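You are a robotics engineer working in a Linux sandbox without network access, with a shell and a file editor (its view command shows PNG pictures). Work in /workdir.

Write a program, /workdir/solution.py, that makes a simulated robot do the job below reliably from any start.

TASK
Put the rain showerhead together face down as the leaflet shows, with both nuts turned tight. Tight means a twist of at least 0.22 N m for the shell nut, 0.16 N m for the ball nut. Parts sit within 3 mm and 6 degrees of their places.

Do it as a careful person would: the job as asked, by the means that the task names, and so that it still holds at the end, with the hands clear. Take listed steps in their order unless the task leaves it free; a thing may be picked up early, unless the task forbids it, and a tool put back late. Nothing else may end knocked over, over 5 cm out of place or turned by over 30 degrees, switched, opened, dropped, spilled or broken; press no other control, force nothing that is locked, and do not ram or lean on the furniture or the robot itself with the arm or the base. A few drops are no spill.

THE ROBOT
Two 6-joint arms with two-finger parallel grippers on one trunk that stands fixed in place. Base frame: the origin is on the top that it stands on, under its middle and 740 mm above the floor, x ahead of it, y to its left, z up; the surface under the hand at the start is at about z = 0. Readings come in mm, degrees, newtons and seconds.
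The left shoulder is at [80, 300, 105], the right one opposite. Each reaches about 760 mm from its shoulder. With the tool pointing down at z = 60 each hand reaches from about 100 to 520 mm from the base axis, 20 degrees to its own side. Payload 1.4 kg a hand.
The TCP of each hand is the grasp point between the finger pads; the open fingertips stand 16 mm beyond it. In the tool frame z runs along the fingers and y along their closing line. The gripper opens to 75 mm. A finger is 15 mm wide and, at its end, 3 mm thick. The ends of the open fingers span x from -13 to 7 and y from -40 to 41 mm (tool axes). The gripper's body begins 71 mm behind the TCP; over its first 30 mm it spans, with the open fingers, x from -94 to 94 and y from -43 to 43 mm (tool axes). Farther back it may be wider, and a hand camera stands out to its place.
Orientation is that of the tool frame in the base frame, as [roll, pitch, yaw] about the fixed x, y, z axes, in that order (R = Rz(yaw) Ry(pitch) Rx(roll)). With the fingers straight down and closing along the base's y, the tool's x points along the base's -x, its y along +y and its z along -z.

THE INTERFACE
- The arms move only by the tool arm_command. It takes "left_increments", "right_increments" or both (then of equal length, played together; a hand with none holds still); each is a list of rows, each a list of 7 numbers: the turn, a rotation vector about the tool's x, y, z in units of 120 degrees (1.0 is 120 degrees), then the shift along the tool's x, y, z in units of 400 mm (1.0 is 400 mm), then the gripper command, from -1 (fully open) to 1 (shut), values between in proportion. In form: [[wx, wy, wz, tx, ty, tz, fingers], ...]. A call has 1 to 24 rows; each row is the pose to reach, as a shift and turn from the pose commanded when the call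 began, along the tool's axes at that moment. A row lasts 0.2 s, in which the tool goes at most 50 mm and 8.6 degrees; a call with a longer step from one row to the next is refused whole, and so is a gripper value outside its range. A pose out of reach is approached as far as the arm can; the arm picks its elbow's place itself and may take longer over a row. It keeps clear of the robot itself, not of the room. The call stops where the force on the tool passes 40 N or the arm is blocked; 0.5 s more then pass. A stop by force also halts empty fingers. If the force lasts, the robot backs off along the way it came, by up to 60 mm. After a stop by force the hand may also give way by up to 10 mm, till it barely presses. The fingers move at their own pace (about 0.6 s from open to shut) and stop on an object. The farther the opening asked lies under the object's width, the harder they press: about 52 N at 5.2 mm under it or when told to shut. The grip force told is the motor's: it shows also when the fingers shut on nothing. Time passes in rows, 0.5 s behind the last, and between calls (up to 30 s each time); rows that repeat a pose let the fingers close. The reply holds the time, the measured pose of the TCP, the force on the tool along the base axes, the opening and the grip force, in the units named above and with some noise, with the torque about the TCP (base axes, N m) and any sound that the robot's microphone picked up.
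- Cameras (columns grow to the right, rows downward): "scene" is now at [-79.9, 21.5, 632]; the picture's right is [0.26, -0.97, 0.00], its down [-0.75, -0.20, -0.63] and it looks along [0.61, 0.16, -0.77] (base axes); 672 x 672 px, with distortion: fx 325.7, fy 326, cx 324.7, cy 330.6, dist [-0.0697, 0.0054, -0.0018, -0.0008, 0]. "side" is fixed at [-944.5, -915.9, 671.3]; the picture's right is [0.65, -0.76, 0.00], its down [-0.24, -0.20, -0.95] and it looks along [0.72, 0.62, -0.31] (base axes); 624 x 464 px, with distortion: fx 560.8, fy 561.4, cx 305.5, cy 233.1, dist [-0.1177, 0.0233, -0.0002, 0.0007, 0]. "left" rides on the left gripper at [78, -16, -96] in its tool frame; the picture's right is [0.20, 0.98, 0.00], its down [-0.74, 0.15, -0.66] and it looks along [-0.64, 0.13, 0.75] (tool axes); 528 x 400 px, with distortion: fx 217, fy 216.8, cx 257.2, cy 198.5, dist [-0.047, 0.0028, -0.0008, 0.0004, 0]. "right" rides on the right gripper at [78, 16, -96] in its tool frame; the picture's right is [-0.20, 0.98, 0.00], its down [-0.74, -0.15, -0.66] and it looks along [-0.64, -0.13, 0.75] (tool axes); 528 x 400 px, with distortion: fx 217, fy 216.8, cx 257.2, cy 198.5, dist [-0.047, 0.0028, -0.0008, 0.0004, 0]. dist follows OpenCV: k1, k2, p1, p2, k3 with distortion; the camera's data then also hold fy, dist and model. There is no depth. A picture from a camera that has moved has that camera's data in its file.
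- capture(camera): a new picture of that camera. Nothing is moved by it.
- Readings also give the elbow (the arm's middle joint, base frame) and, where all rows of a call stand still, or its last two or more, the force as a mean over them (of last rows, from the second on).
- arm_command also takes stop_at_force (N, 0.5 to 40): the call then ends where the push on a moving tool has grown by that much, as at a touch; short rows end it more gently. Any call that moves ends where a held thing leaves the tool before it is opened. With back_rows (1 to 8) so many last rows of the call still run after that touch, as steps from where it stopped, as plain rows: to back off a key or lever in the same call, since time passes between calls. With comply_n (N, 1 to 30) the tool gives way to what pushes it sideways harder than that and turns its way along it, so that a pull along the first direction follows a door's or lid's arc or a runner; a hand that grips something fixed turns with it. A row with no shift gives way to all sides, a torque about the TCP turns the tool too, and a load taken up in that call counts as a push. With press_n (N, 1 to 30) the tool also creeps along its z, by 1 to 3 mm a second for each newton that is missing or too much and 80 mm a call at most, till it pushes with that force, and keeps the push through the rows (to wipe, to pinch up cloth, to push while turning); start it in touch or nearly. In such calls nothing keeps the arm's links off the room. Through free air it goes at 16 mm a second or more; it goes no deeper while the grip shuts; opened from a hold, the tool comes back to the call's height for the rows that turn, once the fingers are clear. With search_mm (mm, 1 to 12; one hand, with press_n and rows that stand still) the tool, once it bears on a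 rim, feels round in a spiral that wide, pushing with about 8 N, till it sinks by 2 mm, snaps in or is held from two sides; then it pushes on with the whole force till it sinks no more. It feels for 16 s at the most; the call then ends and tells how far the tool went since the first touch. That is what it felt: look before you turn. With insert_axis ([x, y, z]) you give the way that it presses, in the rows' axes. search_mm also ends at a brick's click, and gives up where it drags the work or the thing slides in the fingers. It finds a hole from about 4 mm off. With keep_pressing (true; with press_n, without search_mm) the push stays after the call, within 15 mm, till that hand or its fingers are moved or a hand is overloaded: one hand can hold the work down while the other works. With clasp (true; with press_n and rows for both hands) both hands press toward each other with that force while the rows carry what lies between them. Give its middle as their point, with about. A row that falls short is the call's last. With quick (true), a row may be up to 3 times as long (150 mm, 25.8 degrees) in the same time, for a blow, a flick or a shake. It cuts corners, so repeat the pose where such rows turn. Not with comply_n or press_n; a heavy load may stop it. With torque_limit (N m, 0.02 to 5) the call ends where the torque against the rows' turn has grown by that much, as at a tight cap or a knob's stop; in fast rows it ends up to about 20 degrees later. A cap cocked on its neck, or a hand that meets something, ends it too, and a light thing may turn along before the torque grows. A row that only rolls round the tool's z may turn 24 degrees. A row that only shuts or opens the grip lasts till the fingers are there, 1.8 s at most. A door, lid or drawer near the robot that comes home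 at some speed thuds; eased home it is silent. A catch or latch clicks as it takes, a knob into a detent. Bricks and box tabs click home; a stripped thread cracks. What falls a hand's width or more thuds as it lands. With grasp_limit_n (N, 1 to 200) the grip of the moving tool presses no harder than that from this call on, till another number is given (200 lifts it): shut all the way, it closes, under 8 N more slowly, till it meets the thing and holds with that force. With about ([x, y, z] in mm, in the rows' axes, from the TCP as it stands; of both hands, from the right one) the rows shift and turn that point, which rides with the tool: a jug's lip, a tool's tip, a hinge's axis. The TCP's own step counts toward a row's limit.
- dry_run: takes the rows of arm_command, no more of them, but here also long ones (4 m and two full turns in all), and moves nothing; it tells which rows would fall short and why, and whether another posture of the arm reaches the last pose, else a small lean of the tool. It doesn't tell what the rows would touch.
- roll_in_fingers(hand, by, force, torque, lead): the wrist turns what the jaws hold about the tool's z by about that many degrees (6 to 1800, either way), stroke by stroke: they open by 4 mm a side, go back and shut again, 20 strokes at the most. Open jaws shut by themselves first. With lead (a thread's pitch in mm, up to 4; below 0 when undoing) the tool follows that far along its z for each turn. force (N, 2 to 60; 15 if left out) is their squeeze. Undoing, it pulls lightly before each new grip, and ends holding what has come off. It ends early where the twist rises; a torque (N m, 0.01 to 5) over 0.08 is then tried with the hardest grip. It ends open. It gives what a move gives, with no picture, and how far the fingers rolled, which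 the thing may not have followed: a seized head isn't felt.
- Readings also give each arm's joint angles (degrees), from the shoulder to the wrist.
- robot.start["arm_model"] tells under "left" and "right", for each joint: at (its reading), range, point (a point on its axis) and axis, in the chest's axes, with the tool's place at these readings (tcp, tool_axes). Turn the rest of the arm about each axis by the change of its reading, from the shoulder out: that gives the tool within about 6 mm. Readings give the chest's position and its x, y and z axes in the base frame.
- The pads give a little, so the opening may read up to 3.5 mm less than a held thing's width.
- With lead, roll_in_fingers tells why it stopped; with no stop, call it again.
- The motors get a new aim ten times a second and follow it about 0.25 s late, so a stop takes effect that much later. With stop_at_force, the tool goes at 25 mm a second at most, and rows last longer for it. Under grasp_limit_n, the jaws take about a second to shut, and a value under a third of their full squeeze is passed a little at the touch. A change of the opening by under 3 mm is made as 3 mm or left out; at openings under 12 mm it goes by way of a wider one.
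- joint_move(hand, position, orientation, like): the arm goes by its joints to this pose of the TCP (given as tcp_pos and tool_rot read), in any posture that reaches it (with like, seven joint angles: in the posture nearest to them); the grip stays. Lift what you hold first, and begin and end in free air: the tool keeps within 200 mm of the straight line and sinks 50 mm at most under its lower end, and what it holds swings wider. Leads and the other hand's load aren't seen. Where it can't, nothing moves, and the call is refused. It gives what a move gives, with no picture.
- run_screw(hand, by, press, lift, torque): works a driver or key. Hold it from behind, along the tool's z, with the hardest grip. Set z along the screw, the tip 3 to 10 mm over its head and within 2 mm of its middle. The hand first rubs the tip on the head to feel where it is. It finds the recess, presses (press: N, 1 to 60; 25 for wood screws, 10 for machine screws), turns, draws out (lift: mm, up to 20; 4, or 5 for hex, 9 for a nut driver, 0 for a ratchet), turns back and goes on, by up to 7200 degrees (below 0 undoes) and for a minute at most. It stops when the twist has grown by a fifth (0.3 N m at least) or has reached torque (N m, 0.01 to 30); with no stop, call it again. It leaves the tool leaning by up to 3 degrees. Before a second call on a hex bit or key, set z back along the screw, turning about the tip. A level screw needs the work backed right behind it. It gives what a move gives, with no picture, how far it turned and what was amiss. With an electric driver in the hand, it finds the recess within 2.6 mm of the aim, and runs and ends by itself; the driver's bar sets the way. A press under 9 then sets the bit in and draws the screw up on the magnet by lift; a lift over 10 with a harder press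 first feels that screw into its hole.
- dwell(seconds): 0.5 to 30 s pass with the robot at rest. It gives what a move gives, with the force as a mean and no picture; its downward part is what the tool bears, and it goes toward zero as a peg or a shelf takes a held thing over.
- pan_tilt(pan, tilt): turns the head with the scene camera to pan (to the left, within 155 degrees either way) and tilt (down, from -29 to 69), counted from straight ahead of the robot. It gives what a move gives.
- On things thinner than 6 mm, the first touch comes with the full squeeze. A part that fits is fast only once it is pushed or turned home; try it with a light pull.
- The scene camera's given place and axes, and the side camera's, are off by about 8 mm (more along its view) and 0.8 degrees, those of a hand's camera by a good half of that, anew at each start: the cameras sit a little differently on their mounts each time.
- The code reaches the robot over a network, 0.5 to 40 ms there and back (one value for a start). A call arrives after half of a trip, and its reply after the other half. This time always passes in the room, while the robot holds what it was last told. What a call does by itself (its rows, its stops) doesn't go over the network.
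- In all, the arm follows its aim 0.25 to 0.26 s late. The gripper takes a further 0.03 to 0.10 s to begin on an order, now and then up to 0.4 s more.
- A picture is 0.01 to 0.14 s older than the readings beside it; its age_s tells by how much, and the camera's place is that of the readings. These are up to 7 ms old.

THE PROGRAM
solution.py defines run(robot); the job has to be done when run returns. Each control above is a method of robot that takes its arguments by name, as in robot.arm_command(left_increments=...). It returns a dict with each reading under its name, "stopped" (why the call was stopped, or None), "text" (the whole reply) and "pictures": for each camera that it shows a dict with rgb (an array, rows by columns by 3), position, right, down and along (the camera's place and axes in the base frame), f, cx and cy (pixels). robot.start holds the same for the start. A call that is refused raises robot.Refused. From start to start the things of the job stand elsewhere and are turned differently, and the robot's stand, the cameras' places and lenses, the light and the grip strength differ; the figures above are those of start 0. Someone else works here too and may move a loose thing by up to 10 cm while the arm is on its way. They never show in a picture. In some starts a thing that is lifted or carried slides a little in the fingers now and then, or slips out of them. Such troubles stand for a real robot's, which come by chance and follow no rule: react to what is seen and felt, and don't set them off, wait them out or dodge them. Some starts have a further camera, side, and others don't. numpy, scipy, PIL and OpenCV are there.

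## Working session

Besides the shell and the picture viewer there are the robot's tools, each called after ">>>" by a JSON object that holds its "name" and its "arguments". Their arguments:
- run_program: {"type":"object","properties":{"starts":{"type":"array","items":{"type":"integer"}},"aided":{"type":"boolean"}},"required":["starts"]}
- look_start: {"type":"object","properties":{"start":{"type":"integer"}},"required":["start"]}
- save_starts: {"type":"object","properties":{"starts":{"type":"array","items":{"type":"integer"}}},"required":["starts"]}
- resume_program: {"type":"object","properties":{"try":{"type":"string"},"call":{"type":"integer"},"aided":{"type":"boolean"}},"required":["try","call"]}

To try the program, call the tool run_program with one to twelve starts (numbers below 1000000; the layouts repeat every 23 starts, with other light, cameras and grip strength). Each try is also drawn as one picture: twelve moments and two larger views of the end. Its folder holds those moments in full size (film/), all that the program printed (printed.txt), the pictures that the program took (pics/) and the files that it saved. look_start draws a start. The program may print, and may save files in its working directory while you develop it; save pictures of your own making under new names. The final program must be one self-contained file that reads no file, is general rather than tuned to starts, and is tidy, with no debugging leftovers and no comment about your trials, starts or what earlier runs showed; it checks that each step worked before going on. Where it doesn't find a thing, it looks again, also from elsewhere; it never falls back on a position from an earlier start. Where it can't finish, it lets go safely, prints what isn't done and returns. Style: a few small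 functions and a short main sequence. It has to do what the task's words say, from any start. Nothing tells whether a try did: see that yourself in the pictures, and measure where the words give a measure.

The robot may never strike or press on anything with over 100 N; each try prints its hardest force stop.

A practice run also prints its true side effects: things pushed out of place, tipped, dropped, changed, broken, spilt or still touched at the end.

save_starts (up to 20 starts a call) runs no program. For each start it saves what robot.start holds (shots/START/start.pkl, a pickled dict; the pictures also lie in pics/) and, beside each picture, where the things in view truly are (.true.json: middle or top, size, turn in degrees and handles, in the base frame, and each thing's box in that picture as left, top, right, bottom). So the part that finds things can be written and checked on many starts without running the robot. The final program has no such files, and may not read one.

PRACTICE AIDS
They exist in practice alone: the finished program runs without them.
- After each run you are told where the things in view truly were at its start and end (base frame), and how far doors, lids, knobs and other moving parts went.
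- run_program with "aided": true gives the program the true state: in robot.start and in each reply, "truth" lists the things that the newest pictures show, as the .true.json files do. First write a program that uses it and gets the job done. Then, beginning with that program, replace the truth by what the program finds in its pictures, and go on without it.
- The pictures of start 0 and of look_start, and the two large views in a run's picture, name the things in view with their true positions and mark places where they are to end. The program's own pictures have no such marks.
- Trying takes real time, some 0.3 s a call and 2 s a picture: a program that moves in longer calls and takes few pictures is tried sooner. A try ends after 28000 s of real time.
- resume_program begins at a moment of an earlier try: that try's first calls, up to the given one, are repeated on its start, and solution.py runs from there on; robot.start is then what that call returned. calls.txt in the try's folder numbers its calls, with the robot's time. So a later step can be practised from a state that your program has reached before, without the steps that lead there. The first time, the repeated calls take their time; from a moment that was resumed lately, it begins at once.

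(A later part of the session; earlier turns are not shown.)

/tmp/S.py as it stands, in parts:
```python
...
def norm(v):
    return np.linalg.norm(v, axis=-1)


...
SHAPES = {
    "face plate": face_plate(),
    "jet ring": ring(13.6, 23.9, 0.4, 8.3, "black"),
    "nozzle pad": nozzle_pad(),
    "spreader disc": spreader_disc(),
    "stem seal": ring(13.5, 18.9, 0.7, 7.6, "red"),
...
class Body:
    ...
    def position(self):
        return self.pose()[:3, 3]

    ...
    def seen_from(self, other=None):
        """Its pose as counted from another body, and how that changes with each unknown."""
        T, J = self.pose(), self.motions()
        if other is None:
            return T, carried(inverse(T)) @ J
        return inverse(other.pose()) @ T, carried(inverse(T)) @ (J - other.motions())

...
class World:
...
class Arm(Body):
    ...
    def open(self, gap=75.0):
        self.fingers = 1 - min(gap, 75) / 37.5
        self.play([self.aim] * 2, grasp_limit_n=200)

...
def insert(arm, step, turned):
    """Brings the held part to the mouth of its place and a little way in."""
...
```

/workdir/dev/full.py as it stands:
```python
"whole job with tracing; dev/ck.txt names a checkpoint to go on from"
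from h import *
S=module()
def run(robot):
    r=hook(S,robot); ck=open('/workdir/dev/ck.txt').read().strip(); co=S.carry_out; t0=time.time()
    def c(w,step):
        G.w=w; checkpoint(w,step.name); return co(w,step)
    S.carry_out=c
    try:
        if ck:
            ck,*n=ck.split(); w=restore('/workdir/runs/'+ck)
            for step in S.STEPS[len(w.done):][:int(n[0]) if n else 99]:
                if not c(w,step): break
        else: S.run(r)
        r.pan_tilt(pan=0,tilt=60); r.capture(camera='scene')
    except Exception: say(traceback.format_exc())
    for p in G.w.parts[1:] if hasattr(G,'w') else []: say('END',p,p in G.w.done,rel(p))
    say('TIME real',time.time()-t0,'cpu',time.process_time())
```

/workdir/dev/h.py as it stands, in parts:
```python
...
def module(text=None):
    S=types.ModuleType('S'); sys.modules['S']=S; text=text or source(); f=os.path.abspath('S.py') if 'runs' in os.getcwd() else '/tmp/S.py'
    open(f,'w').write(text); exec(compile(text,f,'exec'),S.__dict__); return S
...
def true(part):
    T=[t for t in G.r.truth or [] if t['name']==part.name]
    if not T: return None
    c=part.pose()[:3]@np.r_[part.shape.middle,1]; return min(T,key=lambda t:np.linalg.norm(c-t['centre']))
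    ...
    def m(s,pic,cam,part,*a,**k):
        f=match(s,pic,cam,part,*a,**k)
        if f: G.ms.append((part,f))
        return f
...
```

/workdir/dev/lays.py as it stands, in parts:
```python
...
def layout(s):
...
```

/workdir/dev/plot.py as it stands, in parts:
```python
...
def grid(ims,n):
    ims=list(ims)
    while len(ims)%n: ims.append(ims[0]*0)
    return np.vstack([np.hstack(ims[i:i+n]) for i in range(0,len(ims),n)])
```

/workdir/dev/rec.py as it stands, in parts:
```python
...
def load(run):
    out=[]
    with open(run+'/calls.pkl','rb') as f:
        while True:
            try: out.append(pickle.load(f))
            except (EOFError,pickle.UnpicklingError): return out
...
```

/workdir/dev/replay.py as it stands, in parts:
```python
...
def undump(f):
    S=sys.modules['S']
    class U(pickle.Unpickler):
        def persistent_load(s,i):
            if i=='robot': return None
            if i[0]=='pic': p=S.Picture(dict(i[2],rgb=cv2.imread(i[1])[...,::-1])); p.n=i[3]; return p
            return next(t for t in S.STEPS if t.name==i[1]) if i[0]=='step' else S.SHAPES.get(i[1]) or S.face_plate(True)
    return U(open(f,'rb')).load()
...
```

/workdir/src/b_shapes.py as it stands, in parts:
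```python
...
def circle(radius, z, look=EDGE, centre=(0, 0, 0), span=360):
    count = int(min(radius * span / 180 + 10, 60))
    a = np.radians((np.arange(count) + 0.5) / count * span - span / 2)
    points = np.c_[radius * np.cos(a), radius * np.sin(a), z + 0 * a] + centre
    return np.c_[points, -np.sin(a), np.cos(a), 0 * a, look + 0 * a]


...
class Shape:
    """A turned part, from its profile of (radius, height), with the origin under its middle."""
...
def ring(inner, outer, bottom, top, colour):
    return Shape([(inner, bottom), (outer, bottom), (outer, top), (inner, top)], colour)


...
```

```bash
cd /workdir/dev && cat > lim.py <<'E'
from replay import *
S=module()
old=S.ring(0,8.9,.5,11.2,'green'); prof=[(0, 0.5), (8.9, 0.5), (8.9, 11.2), (0, 11.2)]
V={'old':old,'g6':S.Shape(prof,'green',extra=[S.circle(6.1,11.6)]),'g63':S.SHAPES['flow limiter']}
for f in sorted(glob.glob('/workdir/dumps/sight*')+glob.glob('/workdir/dumps/check_load*'),key=lambda f:f.split('_0',1)[1]):
    out=[]
    for k,sh in V.items():
        a,truth=undump(f); arm=a[0]; p=a[1] if len(a)>1 else arm.load
        if 'limiter' not in p.name or S.norm(p.position()-arm.camera.position())>160: break
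        p.shape=sh; T=p.seen_from(arm)[0]; ms=[]; m=S.World.match
        S.World.match=lambda *a,**k:(ms.append(m(*a,**k)),ms[-1])[1]
        try: (S.sight if len(a)>1 else S.check_load)(*a)
        except S.Trouble: pass
        S.World.match=m
        out.append(f"{k} {p.seen_from(arm)[0][:3,3]-T[:3,3]} "+' '.join(f'{x.agreement:.2f}/{x.surprise:.0f}' for x in ms if x))
    if out: print(os.path.basename(f)[:2],f[-14:-4],T[:3,3],' | '.join(out))
E
python lim.py
```

```text
si art18_0651 [ 5.9  1.3 27.2] old [ 0.9 -0.2 -1.3] 0.83/3 | g6 [ 0.7 -0.2 -0.9] 0.86/2 | g63 [ 0.8 -0.2 -1. ] 0.83/2
ch art18_0658 [ 3.3  0.1 21.6] old [-1.  -0.5  2.7] 0.84/9 | g6 [-0.6 -0.3  0.7] 0.51/4 | g63 [-0.6 -0.4  1.1] 0.60/4
ch art18_0662 [ 2.3 -0.3 24.4] old [-0.  -0.2 -0.4] 0.65/9 | g6 [ 0.4 -0.3 -1.7] 0.47/9 | g63 [-0.1 -0.2 -0.4] 0.43/4
ch art18_0665 [ 1.2 -0.4 25.7] old [ 0.4  0.1 -0.3] 0.90/2 | g6 [ 0.4  0.1 -0.5] 0.58/3 | g63 [ 0.4  0.  -0.6] 0.56/3
ch art18_0674 [ 1.5 -0.4 25.6] old [0. 0. 0.]  | g6 [-0.2  0.1 -0.3] 0.42/1 | g63 [-0.1  0.1 -0.2] 0.45/1
si art20_0690 [ 5.2  0.8 25.8] old [-0.1  0.8 -0.5] 0.89/1 | g6 [-0.1  0.8 -0.4] 0.87/0 | g63 [-0.1  0.8 -0.4] 0.85/0
ch art20_0697 [ 3.  -0.  22.5] old [-0.4 -0.2  1. ] 0.78/2 | g6 [-0.2 -0.1  0.9] 0.76/1 | g63 [-0.2 -0.1  0.8] 0.78/1
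ch art20_0701 [ 2.6 -0.2 23.5] old [0.4 0.  0.1] 0.70/4 | g6 [0.4 0.  0.2] 0.64/2 | g63 [0.3 0.  0.2] 0.63/1
ch art20_0704 [ 2.1 -0.1 25.4] old [ 0.4  0.  -0.4] 0.84/3 | g6 [ 0.4  0.  -0.3] 0.75/1 | g63 [ 0.4  0.  -0.3] 0.67/1
ch art20_0714 [ 2.5 -0.1 25. ] old [0. 0. 0.]  | g6 [-0.   0.1 -0. ] 0.66/0 | g63 [-0.   0.1 -0.1] 0.63/2
si art21_0686 [ 4.1  3.3 27.8] old [ 0.  -0.5  0.6] 0.63/1 | g6 [ 0.2 -0.5  0.2] 0.71/0 | g63 [ 0.3 -0.5  0.1] 0.75/0
ch art21_0691 [ 3.1 -0.1 21.9] old [-0.3  0.  -0.4] 0.77/1 | g6 [-0.2  0.1 -0.5] 0.78/1 | g63 [-0.2  0.  -0.7] 0.74/1
ch art21_0695 [ 2.8 -0.1 21.5] old [-0.   0.1 -0.1] 0.79/5 | g6 [ 0.   0.2 -0.2] 0.57/3 | g63 [-0.1  0.1 -0. ] 0.60/2
ch art21_0698 [ 2.5 -0.2 21.8] old [ 0.3  0.  -0.2] 0.75/2 | g6 [ 0.2  0.  -0.1] 0.60/1 | g63 [ 0.2  0.  -0.1] 0.58/1
ch art21_0708 [ 2.7 -0.3 21.8] old [0. 0. 0.]  | g6 [-0.1  0.2 -0.2] 0.59/1 | g63 [-0.1  0.2 -0.2] 0.64/1
ch art21_0713 [ 2.7 -0.3 21.8] old [0. 0. 0.]  | g6 [-0.1  0.1 -0.2] 0.63/2 | g63 [-0.1  0.2 -0.2] 0.67/1
ch art21_0718 [ 2.7 -0.3 21.8] old [0. 0. 0.]  | g6 [-0.1  0.1 -0.1] 0.70/1 | g63 [-0.1  0.2 -0.3] 0.64/1
ch art21_0723 [ 2.7 -0.3 21.8] old [0. 0. 0.]  | g6 [-0.1  0.2 -0.1] 0.77/1 | g63 [ 0.   0.3 -0.2] 0.68/1
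si art22_0752 [27.7 -1.2 50.7] old [ 0.2  0.3 -0.8] 0.95/1 | g6 [ 0.1  0.3 -0.6] 0.96/1 | g63 [ 0.2  0.3 -0.6] 0.97/1
si art22_0754 [11.9 -0.5 26.4] old [-1.4 -0.4  2. ] 0.69/3 | g6 [-1.2 -0.2  1.4] 0.74/1 | g63 [-1.  -0.2  1.1] 0.80/1
ch art22_0759 [ 4.5  0.  20.8] old [ 0.9  0.1 -1. ] 0.91/2 | g6 [ 0.9  0.1 -1.3] 0.89/2 | g63 [ 0.8  0.  -1.3] 0.92/2
ch art22_0763 [ 5.3  0.  19.8] old [-0.2  0.2  0.3] 0.88/0 | g6 [-0.1  0.3 -0.1] 0.84/1 | g63 [-0.   0.2 -0.2] 0.85/0
ch art22_0766 [ 5.1  0.4 20.1] old [-0.   0.  -0.1] 0.77/1 | g6 [-0.1 -0.  -0.2] 0.78/0 | g63 [-0.1 -0.1 -0.3] 0.80/0
ch art22_0773 [ 5.2  0.4 19.8] old [0. 0. 0.]  | g6 [-0.2  0.1 -0.2] 0.76/2 | g63 [-0.1 -0.1 -0.3] 0.85/3
si art33_0622 [10.1 -1.9 29.1] old [-0.4  0.5  0.2] 0.82/0 | g6 [-0.4  0.5  0.2] 0.86/0 | g63 [-0.3  0.6  0.1] 0.88/0
ch art33_0627 [ 4.6 -0.1 21.5] old [-0.5  0.3  2.4] 0.86/6 | g6 [-0.1  0.3  0.6] 0.61/1 | g63 [-0.1  0.3  0.5] 0.73/1
ch art33_0631 [ 4.   0.1 23.9] old [-0.2  0.1 -0.6] 0.53/2 | g6 [-0.3  0.  -0.2] 0.62/1 | g63 [-0.3 -0.1 -0.2] 0.69/1
ch art33_0634 [ 3.8  0.2 23.6] old [0.4 0.  0.2] 0.72/4 | g6 [ 0.2 -0.  -0.1] 0.64/0 | g63 [ 0.2 -0.  -0.1] 0.70/1
ch art33_0641 [ 4.4  0.2 23.3] old [0. 0. 0.]  | g6 [ 0.2 -0.4 -0.2] 0.49/2 | g63 [-0.1 -0.2 -0.3] 0.54/1
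si art39_0633 [ 5.2 -0.5 27.4] old [-2.8 -0.8  7.3] 0.46/6 0.60/14 | g6 [ 1.1  0.1 -0.6] 0.65/0 | g63 [ 1.2  0.2 -0.7] 0.66/1
ch art39_0640 [ 4.1 -0.1 22.9] old [ 0.2 -0.8  0. ] 0.90/2 | g6 [ 0.3 -0.8  0. ] 0.81/3 | g63 [ 2.8 -0.1 -5.8] 0.77/13 0.80/8
ch art39_0643 [ 4.2 -0.8 23. ] old [ 0.7  0.3 -2. ] 0.54/7 | g6 [ 0.6  0.3 -2.3] 0.62/8 | g63 [ 0.8  0.3 -2.6] 0.54/10
ch art39_0646 [ 7.3 -0.2 17. ] old [ 0.2  0.  -0.4] 0.76/3 | g6 [ 0.2  0.1 -0.2] 0.80/2 | g63 [ 0.2  0.1 -0.2] 0.72/2
ch art39_0654 [ 7.8 -0.1 16.2] old [1.2 0.1 0.8] 0.74/6 | g6 [ 0.1  0.  -0.3] 0.78/2 | g63 [ 0.1 -0.  -0.3] 0.77/4
```

```bash
cd /workdir; cat dev/lays.py | head -30; cat dev/moved.py; ls shots | tr '\n' ' '
```

```text
import json,numpy as np,cv2,sys
sys.path.insert(0,'/workdir/dev')
from plot import grid
def layout(s):
    th={}
    for k in (s,s+23):
      for c in ['scene','left','right','side']:
        try: j=json.load(open(f'/workdir/shots/{k}/pics/000_{c}.true.json'))
        except: continue
        for t in j['things']:
            if k==s: th[(t['name'],tuple(t['centre']))]=t
    return list(th.values())
if __name__=='__main__':
  ims=[]
  for s in range(23):
    im=np.full((250,330,3),255,np.uint8); f=lambda p:(int(190-p[1]*.21),int(195-p[0]*.21))
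    for b in ((60,300),(60,-300),(0,0)): cv2.circle(im,f(b),11,(0,0,0),-1)
    for b in ((60,300),(60,-300)): cv2.circle(im,f(b),int(450*.21),(200,200,200),1)
    cv2.circle(im,f((230,0)),16,(0,200,0),1)
    for t in layout(s):
        n=t['name']; col={'nozzle pad':(255,120,0),'face plate':(0,150,200),'back shell':(0,0,255),'spreader disc':(200,0,200)}.get(n,(60,60,60))
        cv2.circle(im,f(t['centre']),max(2,int(max(t['size'][:2])*.105)),col,-1 if col==(60,60,60) else 1)
    cv2.putText(im,f'{s} ({len(layout(s))})',(3,15),0,.5,(0,0,0)); cv2.rectangle(im,(0,0),(329,249),(0,0,0)); ims.append(im)
  cv2.imwrite('/workdir/m1.png',grid(ims,6))
"things on the table that moved while no hand was shut on them"
import sys; sys.path.insert(0,'/workdir/dev')
from h import *
from rec import load
for run in sorted(sum([glob.glob(f"/workdir/runs/{a.replace('_','_start')}" if '_' in a else f'/workdir/runs/{a}_start*') for a in sys.argv[1:]],[])):
    L=load(run); K=[dict(t,n=0) for t in L[0]['data'].get('truth') or []]; out=[]; held=False
    for e in L[1:]:
        r=e['data'].get('reply') if isinstance(e['data'],dict) else None
        if not r or not r.get('truth'): continue
        if 'clock' in r: last=r
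        T=r['truth']; used=set(); rest=[]
        for t in T:
            k=[i for i,k in enumerate(K) if k['name']==t['name'] and np.linalg.norm(np.subtract(k['centre'],t['centre']))<4 and abs(k['tilt']-t['tilt'])<20]
            if k: used.add(k[0]); K[k[0]]['n']=e['n']
            else: rest.append(t)
        for t in rest:
            c=[i for i,k in enumerate(K) if k['name']==t['name'] and i not in used]
            if not c or (t['name']=='nozzle pad' and sum(k['name']==t['name'] for k in K)<6): K.append(dict(t,n=e['n'])); continue
            i=min(c,key=lambda i:np.linalg.norm(np.subtract(K[i]['centre'],t['centre']))-1000*K[i].get('held',0)); used.add(i)
            hd=any(last[h+'_gripper_force']>2 and np.linalg.norm(np.subtract(last[h+'_tcp_pos'],t['centre']))<70 for h in('left','right'))
            d=np.linalg.norm(np.subtract(K[i]['centre'],t['centre']))
            onp=np.linalg.norm(np.subtract(K[i]['centre'][:2],[230,0]))<70 and K[i]['foot_top_z'][0]>2
            if not hd and (d>12 or not K[i].get('held')) and (not onp or d>25): out.append(f"{K[i]['n']}-{e['n']} {t['name']}{'(held)' if K[i].get('held') else ''} {np.int32(K[i]['centre'])}>{np.int32(t['centre'])} t{t['tilt']}")
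            K[i]=dict(t,n=e['n'],held=hd)
    print(run[14:]); [print('  ',' '.join(o.split())) for o in out[:int(os.environ.get('N',10))]]
0 1 10 11 12 13 14 15 16 17 18 19 2 20 21 22 23 24 25 26 27 28 29 3 30 31 32 33 34 35 36 37 38 39 4 5 6 7 8 9 
```

```bash
cd /workdir && cat dev/fake.py dev/sm.py dev/rec.py
```

```text
"offline smoke test: ideal robot, truth-based matches. usage: fake.py START [drop probability]"
import sys; sys.path.insert(0,'/workdir/dev')
from h import *
from lays import layout
import full; S=full.S; globals().update({k:v for k,v in vars(S).items() if k[0]!='_'})
s=int(sys.argv[1]); P=float(sys.argv[2]) if sys.argv[2:] else 0; rng=np.random.default_rng(s); ST={t.name:t for t in STEPS}
class Fake:
    class Refused(Exception): pass
    def __init__(r):
        r.start=pickle.load(open(f'/workdir/shots/{s}/start.pkl','rb')); r.t=0
        r.T={h:pose(r.start[h+'_tcp_pos'],Rotation.from_euler('xyz',r.start[h+'_tool_rot'],degrees=True).as_matrix()) for h in BASES}; r.aim=dict(r.T)
        r.gap={h:75. for h in BASES}; r.held={h:None for h in BASES}; L=layout(s)
        if not any(t['name']=='ball nut' for t in L): L=L+[dict(name='ball nut',centre=[560,560,0],yaw=0)]
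        r.P=[types.SimpleNamespace(name=t['name'],T=upright(np.array(t['centre'])*[1,1,0],t['yaw']),n=0) for t in L]
    def reply(r,**k):
        r.t+=1; d=dict(clock=r.t,stopped=None,text='clock',truth=[dict(name=p.name,centre=apply(p.T,SHAPES[p.name].middle).round().tolist(),yaw=bearing(p.T[:3,0]),tilt=0,foot_top_z=[round(p.T[2,3])]) for p in r.P],**k)
        for h in BASES: d.update({h+'_tcp_pos':r.T[h][:3,3],h+'_tool_rot':Rotation.from_matrix(r.T[h][:3,:3]).as_euler('xyz',degrees=True),h+'_finger_gap':r.gap[h],h+'_gripper_force':5.,h+'_wrist_force':[0,0,0.],h+'_moment':[0,0,0.]})
        return d
    def go(r,h,T):
        r.aim[h]=T; q0,a=(joints_for(pose(-BASES[h])@X) for X in(r.T[h],T)); f=FRICTION+BINDING*abs(gravity_torques(a)); p=r.held[h]
        if p and 'nut' in p.name and p.n>3 and p.T[2,3]>40: f[5]+=4.5
        r.T[h]=pose(BASES[h])@forward(np.clip(q0,a-f,a+f))
        if p: p.T=r.T[h]@p.rel
    def drop(r,h):
        p=r.held[h]; r.held[h]=None; pl=r.P[0].T; X=inverse(pl)@p.T
        if p.name in ST and abs(norm(X[:2,3])-ST[p.name].beside)<9:
            t=ST[p.name]; p.T=pl@nearest_place(t,X,t.release if t.torque and p.n<=3 or 'seal' in p.name else t.seat)
        else: p.T=upright(p.T[:3,3]*[1,1,0],bearing(p.T[:3,0]))
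    def arm_command(r,**k):
        for h in BASES:
            A=last=r.aim[h]
            for row in np.array(k.get(h+'_increments',[])):
                T=nudged(A,np.r_[row[3:6]*400,row[:3]*120]); d=difference(last,T); last=T; m=3 if k.get('quick') else 1
                if norm(d[:3])>50*m or norm(d[3:])>8.6*m: raise r.Refused(f'long step {d}')
                r.go(h,T); g=(1-row[6])*37.5
                if r.held[h] and (g>r.gap[h] or rng.random()<P and norm(d[:3])>10 and norm((T-r.P[0].T)[:2,3])>130): r.drop(h)
                if not r.held[h]:
                    for p in r.P[::-1]:
                        G_=GRIPS[p.name]
                        if g<G_.width<r.gap[h] and norm(apply(p.T,UP*G_.height)-apply(r.T[h],TIP+[0,G_.beside,0]))<7: r.held[h]=p; p.n+=1; p.rel=inverse(r.T[h])@p.T; g=G_.width-1; break
                        if g==0 and norm(apply(p.T,UP*SHAPES[p.name].height)-apply(r.T[h],TIP))<14: p.T[:2,3]=apply(r.T[h],TIP)[:2]
                        if 'seal' in p.name and p.T[2,3]>30 and 27<g<31 and apply(T,TIP)[2]<40: p.T[2,3]=26
                    r.gap[h]=g
        return r.reply()
    def joint_move(r,hand,position,orientation): r.go(hand,pose(position,Rotation.from_euler('xyz',orientation,degrees=True).as_matrix())); return r.reply()
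    def pan_tilt(r,**k): return r.reply()
    def dwell(r,**k): return r.reply()
    def dry_run(r,**k): return dict(text='every row is in reach')
    def capture(r,camera): return r.reply(pictures={camera:r.start['pictures'][camera]})
F=Fake(); real=S.World.match; patches0=S.patches
def match(w,pic,cam,part,*a,**k):
    if rng.random()<.1: real(w,pic,cam,part,*a,**k)
    E,H=part.seen_from(cam); C=H@w.spread@H.T; p=min((p for p in F.P if p.name==part.name),key=lambda p:norm((p.T-part.pose())[:3,3])); T=inverse(cam.pose())@p.T
    if not pic.shows(T[None,:3,3],-10)[0]: return None
    per=part.shape.period; y=bearing((inverse(T)@E)[:3,0]); T=T@upright(0,y-wrap(y,per) if per else y); d=difference(E,T); su=d@np.linalg.solve(C+np.eye(6)*.5,d); ok=su<25
    return types.SimpleNamespace(T=T,information=np.diag([9,9,9,1,1,per>0]),tug=np.zeros(6),marks=part.shape.marks,surprise=su,agreement=.9 if ok else .1,colour=1.,good=ok)
def patches(eye,shape):
    if rng.random()<.1: patches0(eye,shape)
    return [(1,p.T[:3,3]) for p in F.P if SHAPES[p.name] is shape and p.T[2,3]<1]
S.World.match=match; S.patches=patches; pr=S.Arm.pressing; S.Arm.pressing=lambda *a:pr(*a)*.01
os.makedirs(f'/tmp/fake/{s}',exist_ok=True); os.chdir(f'/tmp/fake/{s}'); full.run(F)
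L=open('trace.txt').read(); print(s,'done',sum('True' in l for l in L.split('\n') if ' END ' in l),L.split('\n')[-2]); print(L[L.index('Traceback'):].split(' END ')[0][-700:] if 'Traceback' in L else '',end='')
"summary of traced runs"
import sys,re,glob
for d in sorted(sum([glob.glob(f'/workdir/runs/{a}' if '_' in a else f'/workdir/runs/{a}_start*') for a in sys.argv[1:]],[])):
    L=open(d+'/trace.txt').read().split('\n'); E=[l for l in L if ' END ' in l]
    print('==',d[14:],'done',sum('True' in l for l in E),*[l for l in L if 'TIME' in l])
    step=''; tries=[]
    for l in L:
        if '>insert' in l: tries.append([l.split()[4].split('_')[1][:4],0]); on=1
        elif tries and on and re.search(r'slide_home|inspect|!',l): on=0
        elif tries and on and ' dip ' in l: tries[-1][1]+=1
        if re.search(r' !|TEXT|Error|>ease',l): print('  ',' '.join(l.split())[:190])
    print('   tries',' '.join(f'{a}{b}' for a,b in tries))
"""dev only: wraps the robot and logs every call"""
import pickle, time
class Rec:
    def __init__(s,robot):
        s._r=robot; s.start=robot.start; s.Refused=robot.Refused; s.n=0; s.truth=robot.start.get('truth')
        s.f=open('calls.pkl','wb'); s.t0=time.time(); s.note('start',s._slim(robot.start))
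    def _slim(s,r):
        d={k:v for k,v in r.items() if k!='pictures'}
        d['pictures']={c:{k:v for k,v in p.items() if k!='rgb'} for c,p in r.get('pictures',{}).items()}
        return d
    def note(s,tag,data):
        pickle.dump(dict(n=s.n,name=tag,data=data,t=time.time()-s.t0),s.f); s.f.flush()
    def __getattr__(s,name):
        fn=getattr(s._r,name)
        def call(**kw):
            s.n+=1
            r=fn(**kw)
            if r.get('truth') is not None: s.truth=r['truth']
            s.note(name,dict(args=kw,reply=s._slim(r)))
            for p in r.get('pictures',{}).values(): p['n']=s.n
            return r
        return call
def load(run):
    out=[]
    with open(run+'/calls.pkl','rb') as f:
        while True:
            try: out.append(pickle.load(f))
            except (EOFError,pickle.UnpicklingError): return out
def pics(run,want=None):
    "pictures with the last readings before them"
    import cv2,glob,os
    files=sorted(glob.glob(run+'/pics/*.png'),key=lambda f:int(os.path.basename(f).split('_')[0])); files=[f for f in files if not os.path.basename(f).startswith('000_')]
    L=load(run); last=L[0]['data']; out=[]; hist=[last]; tag=None; files=files[-sum(e['name']=='capture' for e in L):]
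    for e in L[1:]:
        if e['name']=='tag': tag=e['data']
        if not isinstance(e['data'],dict) or 'reply' not in e['data']: continue
        r=e['data']['reply']
        if 'clock' in r: last=r; hist.append(r)
        if e['name']=='capture':
            c=e['data']['args']['camera']; p=dict(r['pictures'][c]); p['n']=e['n']
            f=files[len(out)]; assert c in os.path.basename(f)
            if want is None or want(e['n'],tag,c): p['rgb']=cv2.imread(f)[...,::-1].copy()
            out.append(dict(cam=c,pic=p,read=last,hist=hist[-12:],file=f,truth=r.get('truth'),n=e['n'],tag=tag))
    return out
```

```bash
cd /workdir/dev && python - <<'E'
from lays import *
for s in range(23):
    o=[]
    for t in layout(s):
        d=min(np.hypot(t['centre'][0]-60,t['centre'][1]-y) for y in(300,-300))
        if d>560 or d<190: o.append(f"{t['name'].split()[1]}{'*' if t['name']=='ball nut' else ''} {d:.0f}")
    print(s,len(layout(s)),', '.join(o))
E
N=5 python moved.py 046 045 | grep -v "held" | cut -c1-100 | head -70; grep -h "drag_nearer" ../runs/04[46]*/trace.txt | head -20
```

```text
0 16 
1 16 
2 16 pad 161, pad 649, limiter 187
3 16 seal 169, shell 599
4 16 pad 134
5 16 seat 181, nut 165
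6 16 pad 160, seal 182, shell 560, nut 159
7 16 shell 659, seat 111
8 16 pad 185, pad 182, disc 189
9 16 shell 598, limiter 169
10 16 disc 183, shell 601, seat 561
11 16 pad 185, strainer 131
12 16 seat 123
13 16 seal 157, shell 652, seat 162, nut 173
14 16 shell 766, joint 585, strainer 648
15 16 pad 132
16 16 shell 639, seat 163
17 16 disc 169, strainer 171
18 16 seat 141
19 16 pad 146, shell 703, joint 574, nut 630
20 16 pad 184, pad 114, seat 589
21 16 shell 749, joint 613, strainer 627
22 16 pad 128
045_start10
045_start11
   587-588 nozzle pad [277 -24 13]>[231 43 13] t0
   587-588 nozzle pad [239 -56 13]>[271 -32 13] t0
045_start12
   729-730 nozzle pad [280 14 13]>[280 -12 13] t0
   729-730 nozzle pad [214 -43 13]>[240 -42 13] t0
   729-730 nozzle pad [198 42 13]>[274 36 13] t0
045_start15
045_start16
045_start19
   865-866 nozzle pad [270 -9 13]>[246 -32 13] t0
045_start21
   158-159 jet ring [224 -1 39]>[224 -1 7] t0
045_start6
   63-64 flow limiter [287 -83 6]>[ 225 -105 6] t0
   456-457 stem seal [226 1 56]>[226 1 30] t0
045_start8
   641-642 nozzle pad [271 -26 13]>[189 38 13] t0
045_start9
   576-577 nozzle pad [215 47 13]>[261 48 13] t0
046_start17
   793-794 nozzle pad [255 -39 13]>[222 -39 13] t0
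046_start18
   636-637 nozzle pad [265 32 13]>[245 -43 13] t0
   636-637 nozzle pad [217 45 13]>[260 40 13] t0
046_start20
   274-275 nozzle pad [ 152 -233 10]>[ 171 -292 10] t0
046_start21
   494-495 back shell [808 344 17]>[683 338 17] t0
   670-671 nozzle pad [179 4 13]>[246 -38 13] t0
046_start22
   162-163 jet ring [ 337 -265 4]>[ 427 -282 4] t0
   575-576 stem seal [225 2 78]>[226 1 52] t2
046_start3
   95-96 nozzle pad [ 360 -222 10]>[ 325 -262 10] t0
046_start33
   608-609 nozzle pad [184 6 13]>[197 -30 13] t0
   819-820 nozzle pad [282 -10 13]>[261 -34 13] t0
046_start37
   292-293 nozzle pad [ 378 -266 10]>[ 430 -345 10] t0
   337-338 nozzle pad [ 430 -345 10]>[ 428 -370 10] t1
   337-338 flow limiter [431 -35 6]>[415 -42 6] t3
   339-340 nozzle pad [ 428 -370 10]>[ 433 -372 10] t0
046_start38
046_start39
 438  552   >drag_nearer back_shell
 719  963   >drag_nearer ball_joint
 725  981   !drag_nearer Trouble('the ball joint is not where it was')
 486  598   >drag_nearer back_shell
 830 1085   >drag_nearer ball_nut
 470  587   >drag_nearer back_shell
 789 1052   >drag_nearer ball_joint
 851 1145   >drag_nearer ball_nut
 930 1247   >drag_nearer ball_nut
 933 1257   !drag_nearer Trouble('the ball nut is not where it was')
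 747  989   >drag_nearer ball_nut
```

```bash
cd /workdir/dev && grep -l "drag_nearer ball_joint" ../runs/04[46]*/trace.txt; ./T 046_37 325 341 200; ./T 046_37 786 815 200; grep "FOUND ball" ../runs/046_start{37,39,21}/trace.txt | cut -c8-170
```

```text
../runs/044_start14/trace.txt
../runs/046_start37/trace.txt
 325 395 look L faplat:0.62/1 jering:0.78/1 nopad:0.81/2 nopad:0.90/1 nopad:0.79/0 nopad:0.86/1
 325 395 load 0.96/10/35 0.96/5/35 [1. 1.4 -1.8 1.1 -0.8 -0.7]
 326 395 look R faplat:0.74/3 jering:0.76/1 nopad:0.83/1 nopad:0.99/0 nopad:0.85/0 nopad:0.91/5
 326 395 >slide_home L nozzle_pad 300
 328 398 press L [208.1 -40.9 28.8] [0.3 -0.1 26.1] 7 = 0.09 [2] [0.4 -0.4 0.2] nozzle pad: est [208.2 -40.5 12.9] tilt 0.1 true [207 -39 13] y-119 t0
 329 399 >inspect L nozzle_pad nozzle_pad
 331 401 look L faplat:0.65/1 jering:0.77/2 nopad:0.86/1 nopad:0.93/1 nopad:0.93/0 nopad:0.94/1
 332 401 look R faplat:0.74/1 jering:0.76/0 nopad:0.84/1 nopad:0.77/4 nopad:0.99/1 nopad:0.85/0
 332 401 find_in_place nozzle_pad nozzle_pad [0] (0.31,-0.01,0.06) TRUE r 48.4 z [3.0, 23.0] y-119 t0 plate [231.0, 3.0] y-179
 332 401 CHECKPOINT 332 nozzle pad
 332 401 >fit nozzle_pad nozzle_pad
 332 401 choose_grasp nozzle_pad (15,25,0,35,-10) . = (37.54,-52.73,25,R) [0]
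 332 401 >take_hold nozzle_pad (37.54,-52.73,25,R)
 333 406 travel L [249.3 316.6 140. ] [1] [-0.6 -0.6 0.2]
 335 410 travel R [423.7 -346.1 59.9] [2] [-9.5 41.4 7.1]
 337 411 look R
 337 411 look R nopad:0.89/2

 786 1050 >inspect R ball_seat ball_seat
 788 1052 look R faplat:0.59/1 bashel:0.71/1 shnut:0.68/2
 789 1052 look L faplat:0.76/1 bashel:0.91/2 shnut:0.91/1
 789 1052 find_in_place ball_seat ball_seat [0] (1.09,-0.52,0.42) TRUE r 2.0 z [76.0, 86.0] y-99 t0 plate [229.0, 11.0] y109
 789 1052 CHECKPOINT 789 ball joint
 789 1052 >fit ball_joint ball_joint
 789 1052 choose_grasp ball_joint (15,25,0,35,-10) . = (200,0,0,None) [0]
 789 1052 >move ball_joint .
 789 1052 >drag_nearer ball_joint
 790 1056 travel R [249.3 -316.6 140. ] [1] [-0.9 -1.4 0.7]
 791 1059 travel L [249.3 316.6 140. ] [1] [-0.1 -0.4 1.1]
 792 1064 shut L 20 [1] 0.00 1.20
 793 1068 travel L [747.1 220.9 73.4] [1] [-0.9 4.4 -1.3]
 794 1068 look L bajoin:0.50/8
 796 1072 dip L [748.2 219.7 44.2] [0. 0. 16.] 1 = 2.21 [1] [1.6 1. 1.6] [-4.1 0.7 2.6] 
 800 1084 travel L [249.3 316.6 140. ] [1] [0. -0. 0.7]
 800 1084 >search .
 802 1084 look S instra:0.71/0
 802 1084 FOUND ball joint: est [552.6 424.1 19.3] tilt 0.0 true [546 431 20] y-119 t0
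 802 1084 choose_grasp ball_joint (15,25,0,35,42) . = (38.16,14.15,47,L) [0]
 802 1084 >take_hold ball_joint (38.16,14.15,47,L)
 803 1088 travel L [543. 421.6 91.8] [1] [-2.6 1.2 -1.3]
 805 1089 look L instra:0.88/1 banut:0.89/1
 805 1089 look L bajoin:0.87/0
 807 1092 look L bajoin:0.70/2
 809 1094 dip L [544.8 420.6 37.6] [3.9 0. 16. ] = 1.18 [1] [1. 0.3 0.7] [-0.4 -0.4 2.8] 
 810 1096 shut L 25 [1] 19.70 25.90
 810 1096 take_hold = L [8]
 812 1098 load 0.66/7/64 [1.8 1. 0.7 -0.4 3.7 0.6]
 812 1098 >set_down L [333. 266.5 0. ]
 813 1103 travel L [319.8 267.7 62.2] [1] [-2.8 -0.2 -4.6]
 814 1103 load 0.73/1/58 [0.3 0.2 -0.1 -0. 0.5 0.1]

/046_start37/trace.txt:  12   12  FOUND ball seat: est [ 68.6 -47.7   4.6] tilt 0.0 true [ 72 -60   5] y-12 t0
/046_start37/trace.txt:  12   12  FOUND ball joint: est [759.8 231.9  19.3] tilt 0.0 true [629 438  20] y-111 t0
/046_start37/trace.txt:  12   12  FOUND ball nut: est [771.2 234.9  15.9] tilt 0.0
/046_start37/trace.txt: 802 1084     FOUND ball joint: est [552.6 424.1  19.3] tilt 0.0 true [546 431  20] y-119 t0
/046_start37/trace.txt: 929 1243     FOUND ball nut: est [740.2 201.7  15.9] tilt 0.0 true [743 219  17] y52 t90
/046_start39/trace.txt:  12   12  FOUND ball joint: est [598.2 219.2  19.3] tilt 0.0 true [609 216  20] y-154 t0
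/046_start39/trace.txt:  12   12  FOUND ball nut: est [733.8 285.1  15.9] tilt 0.0
/046_start39/trace.txt:  14   12  FOUND ball seat: est [ 183.3 -191.3    4.6] tilt 0.0 true [ 184 -194    5] y-174 t0
/046_start39/trace.txt: 780 1036     FOUND ball nut: est [678.7 272.   15.9] tilt 0.0
/046_start21/trace.txt:  12   12  FOUND ball seat: est [354.2 -83.6   4.6] tilt 0.0 true [349 -82   5] y-147 t0
/046_start21/trace.txt:  12   12  FOUND ball joint: est [652.5 496.1  19.3] tilt 0.0 true [641 496  20] y-157 t0
/046_start21/trace.txt:  12   12  FOUND ball nut: est [724.5 512.9  15.9] tilt 0.0
```

```bash
cd /workdir/dev && cat mv.py; python mv.py 046_37 331 341; X=zzz ./T 046_37 336 350 200
```

```text
"moves between calls a and b"
import sys; sys.path.insert(0,'/workdir/dev')
from h import *
from rec import load
a,b=map(int,sys.argv[2:4])
for e in load('/workdir/runs/'+sys.argv[1].replace('_','_start')):
    if a<=e['n']<=b:
        d=e['data']
        if e['name']=='move' and d['hand'][0] in (sys.argv[4:] or 'lr'): print(e['n'],d['hand'][0],'goal',d['path'][-1],'moved',d['q']-d['q0'],'lead',d['aim']-d['path'][-1],'err',d['q']-d['path'][-1],'' if d['free'] else 'contact')
        if e['name']=='arm_command' and 'g' in sys.argv[4:]:
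            h=[k for k in d['args'] if 'incr' in k][0][:-11]; r=d['reply']; print(e['n'],h,len(d['args'][h+'_increments']),'f',round(d['args'][h+'_increments'][-1][6],2),r[h+'_finger_gap'],r[h+'_gripper_force'],r['stopped'])
333 l goal [  4.  -15.1 113.8  74.6  -2.5   0.6] moved [ 70.3 -49.8  39.1   1.2   0.3  -8.2] lead [ 0.3 -1.   0.8 -0.7  0.9 -0.4] err [-0.2 -0.4  0.2 -0.1  0.   0.1] 
335 r goal [ -3.5  10.5 107.6  41.4  17.6  45.2] moved [-12.7   0.4   4.8  -3.6  44.9 103.2] lead [-0.3  0.8  1.  -1.1  0.8  0.5] err [ 2.8 -1.5 -0.5  3.  -9.1 -5. ] 
339 r goal [ -4.3  11.7 112.6  33.9  17.4  44.5] moved [-5.7  3.9  5.6 -9.4  8.8  5.2] lead [-2.   2.1  1.2 -2.2  2.1  2. ] err [-2.   1.2  0.2  1.3 -0.   1.2] 
340 r goal [ -4.   11.7 112.5  33.9  17.4  44.4] moved [ 2.1 -0.2 -0.2 -2.5  0.5 -1.6] lead [ 0.3 -0.2  0.2 -2.2  0.6 -0.7] err [-0.1  1.   0.  -1.2  0.5 -0.3] 
341 r goal [ -4.   11.7 112.5  34.1  17.3  44.4] moved [-0.2 -0.6 -0.1  0.2 -0.5  1.4] lead [-0.5 -1.   0.2 -0.7 -0.9  1.6] err [-0.4  0.4 -0.1 -1.1  0.2  1.1] 
 337 411 look R
 337 411 look R nopad:0.89/2
 342 418 poise R [424.6 -350.2 27.5] [2.1 0. 16. ] 6 5 [5] [2.8 1.9 -1.5]
 343 418 look R #nopad:0.16/19/c0.8
 343 418 look R #nopad:0.40/11
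 343 418 FORGET nozzle pad: est [427.6 -354.1 9.8] tilt 0.1 true [433 -372 10] y71 t0
 343 418 CHECKPOINT 343 dump
 343 418 !take_hold Trouble('the nozzle pad is not where it was')
 343 418 >recover . nozzle_pad
 348 426 travel R [249.3 -316.6 140. ] [2] [-2.2 -3.2 -2. ]
 350 426 look S faplat:0.66/1
```

```bash
cd /workdir/dev && python - <<'E'
from h import *
from rec import load
L=load('/workdir/runs/046_start37')
for e in L:
    if 331<=e['n']<=343 and isinstance(e['data'],dict) and 'reply' in e['data']:
        r=e['data']['reply']; a=e['data']['args']
        T=[(t['name'][-4:],t['centre'],t['tilt']) for t in r.get('truth') or [] if t['name'] in('flow limiter',) or t['name']=='nozzle pad' and t['centre'][1]<-200]
        print(e['n'],e['name'],{k:len(v) if 'incr' in k else v for k,v in a.items()} if e['name']!='joint_move' else np.array(a['position']),r.get('clock'),r.get('right_tcp_pos'),r.get('right_joint angles'),r.get('right_wrist_force'),r.get('right_finger_gap'),T)
E
python see.py 046_start37 337:all 343:all size=500 dots=1
```

```text
331 capture {'camera': 'left'} None None None None None [(' pad', [430.0, -345.0, 10.0], 0), ('iter', [431.0, -35.0, 6.0], 0)]
332 capture {'camera': 'right'} None None None None None [(' pad', [430.0, -345.0, 10.0], 0), ('iter', [431.0, -35.0, 6.0], 0)]
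333 arm_command {'left_increments': 17, 'quick': True} 405.6 [412.1, -156.6, 111.7] [12.0, 8.5, 0.0, 102.4, 47.9, 53.6, -63.0] [-7.3, -1.0, -2.6] 74.5 [(' pad', [430.0, -345.0, 10.0], 0), ('iter', [431.0, -35.0, 6.0], 0)]
334 arm_command {'right_increments': 17, 'quick': True} 409.6 [416.8, -301.0, 71.7] [-0.6, 9.0, 0.0, 107.1, 44.4, 98.6, 39.8] [-4.6, 8.4, 11.1] 74.8 [(' pad', [430.0, -345.0, 10.0], 0), ('iter', [431.0, -35.0, 6.0], 0)]
335 joint_move [ 424.5 -346.8   56.2] 410.3 [416.7, -300.8, 71.8] [-0.6, 9.0, 0.0, 107.1, 44.5, 98.6, 40.3] [-4.5, 9.2, 12.0] 74.8 [(' pad', [430.0, -345.0, 10.0], 0), ('iter', [431.0, -35.0, 6.0], 0)]
336 arm_command {'right_increments': 2, 'grasp_limit_n': 200} 411.2 [416.6, -300.7, 71.7] [-0.6, 9.0, 0.0, 107.1, 44.6, 98.6, 40.5] [-3.6, 8.8, 11.0] 74.7 [(' pad', [430.0, -345.0, 10.0], 0), ('iter', [431.0, -35.0, 6.0], 0)]
337 capture {'camera': 'right'} None None None None None [(' pad', [430.0, -345.0, 10.0], 0), ('iter', [431.0, -35.0, 6.0], 0)]
338 arm_command {'right_increments': 8, 'quick': True} 413.4 [418.1, -359.2, 29.6] [-6.3, 12.9, 0.0, 112.7, 35.5, 107.3, 45.5] [-0.1, 0.2, 6.2] 32.4 [(' pad', [428.0, -370.0, 10.0], 1), ('iter', [415.0, -42.0, 6.0], 3)]
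339 joint_move [ 425.8 -366.1   22.8] 414.2 [419.2, -359.6, 29.7] [-6.3, 12.9, 0.0, 112.7, 35.2, 107.5, 45.8] [0.1, -0.4, 4.2] 32.4 [(' pad', [429.0, -371.0, 10.0], 1), ('iter', [415.0, -42.0, 6.0], 3)]
340 arm_command {'right_increments': 5, 'quick': True} 415.7 [431.5, -349.1, 34.5] [-4.1, 12.7, 0.0, 112.6, 32.7, 107.9, 44.1] [4.3, -1.1, -1.1] 32.2 [(' pad', [433.0, -372.0, 10.0], 0), ('iter', [415.0, -42.0, 6.0], 3)]
341 arm_command {'right_increments': 4, 'quick': True} 417.1 [432.8, -348.5, 38.7] [-4.4, 12.0, 0.0, 112.5, 32.9, 107.4, 45.5] [3.6, -1.5, -1.3] 32.2 [(' pad', [433.0, -372.0, 10.0], 0), ('iter', [416.0, -42.0, 6.0], 3)]
342 arm_command {'right_increments': 4, 'quick': True} 418.4 [428.8, -347.5, 36.8] [-4.1, 12.1, 0.0, 112.6, 33.6, 107.5, 44.2] [-0.3, -0.8, -0.3] 32.2 [(' pad', [433.0, -372.0, 10.0], 0), ('iter', [416.0, -42.0, 6.0], 3)]
343 capture {'camera': 'right'} None None None None None [(' pad', [433.0, -372.0, 10.0], 0), ('iter', [416.0, -42.0, 6.0], 3)]
```

View /workdir/m1.png

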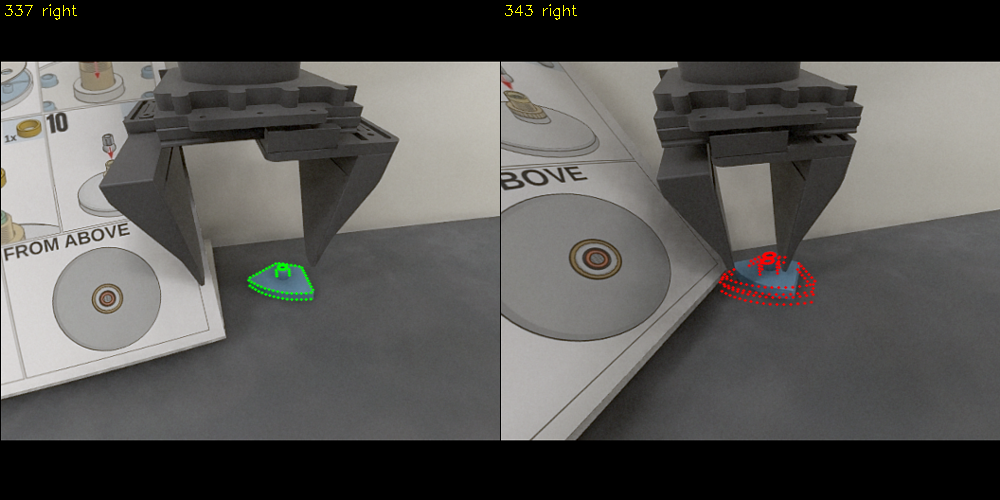

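```bash
cd /workdir; python - <<'E'
import sys; sys.path.insert(0,'dev')
from plot import grid
import cv2,json,glob
ims=[]
for s in range(24):
    im=cv2.imread(f'shots/{s}/pics/000_scene.png')[60:560]; im=cv2.resize(im,(322,240),interpolation=cv2.INTER_AREA); cv2.putText(im,str(s),(3,15),0,.6,(0,0,255),2); ims.append(im)
cv2.imwrite('m1.png',grid(ims,6))
N=set()
for f in glob.glob('shots/*/pics/*.true.json'):
    j=json.load(open(f)); N|={t['name'] for t in j['things']}
print(N,j.keys())
E
```

```text
{'back shell', 'ball seat', 'stem seal', 'shell nut', 'spreader disc', 'face plate', 'flow limiter', 'inlet strainer', 'nozzle pad', 'jet ring', 'ball joint'} dict_keys(['time_s', 'things'])
```

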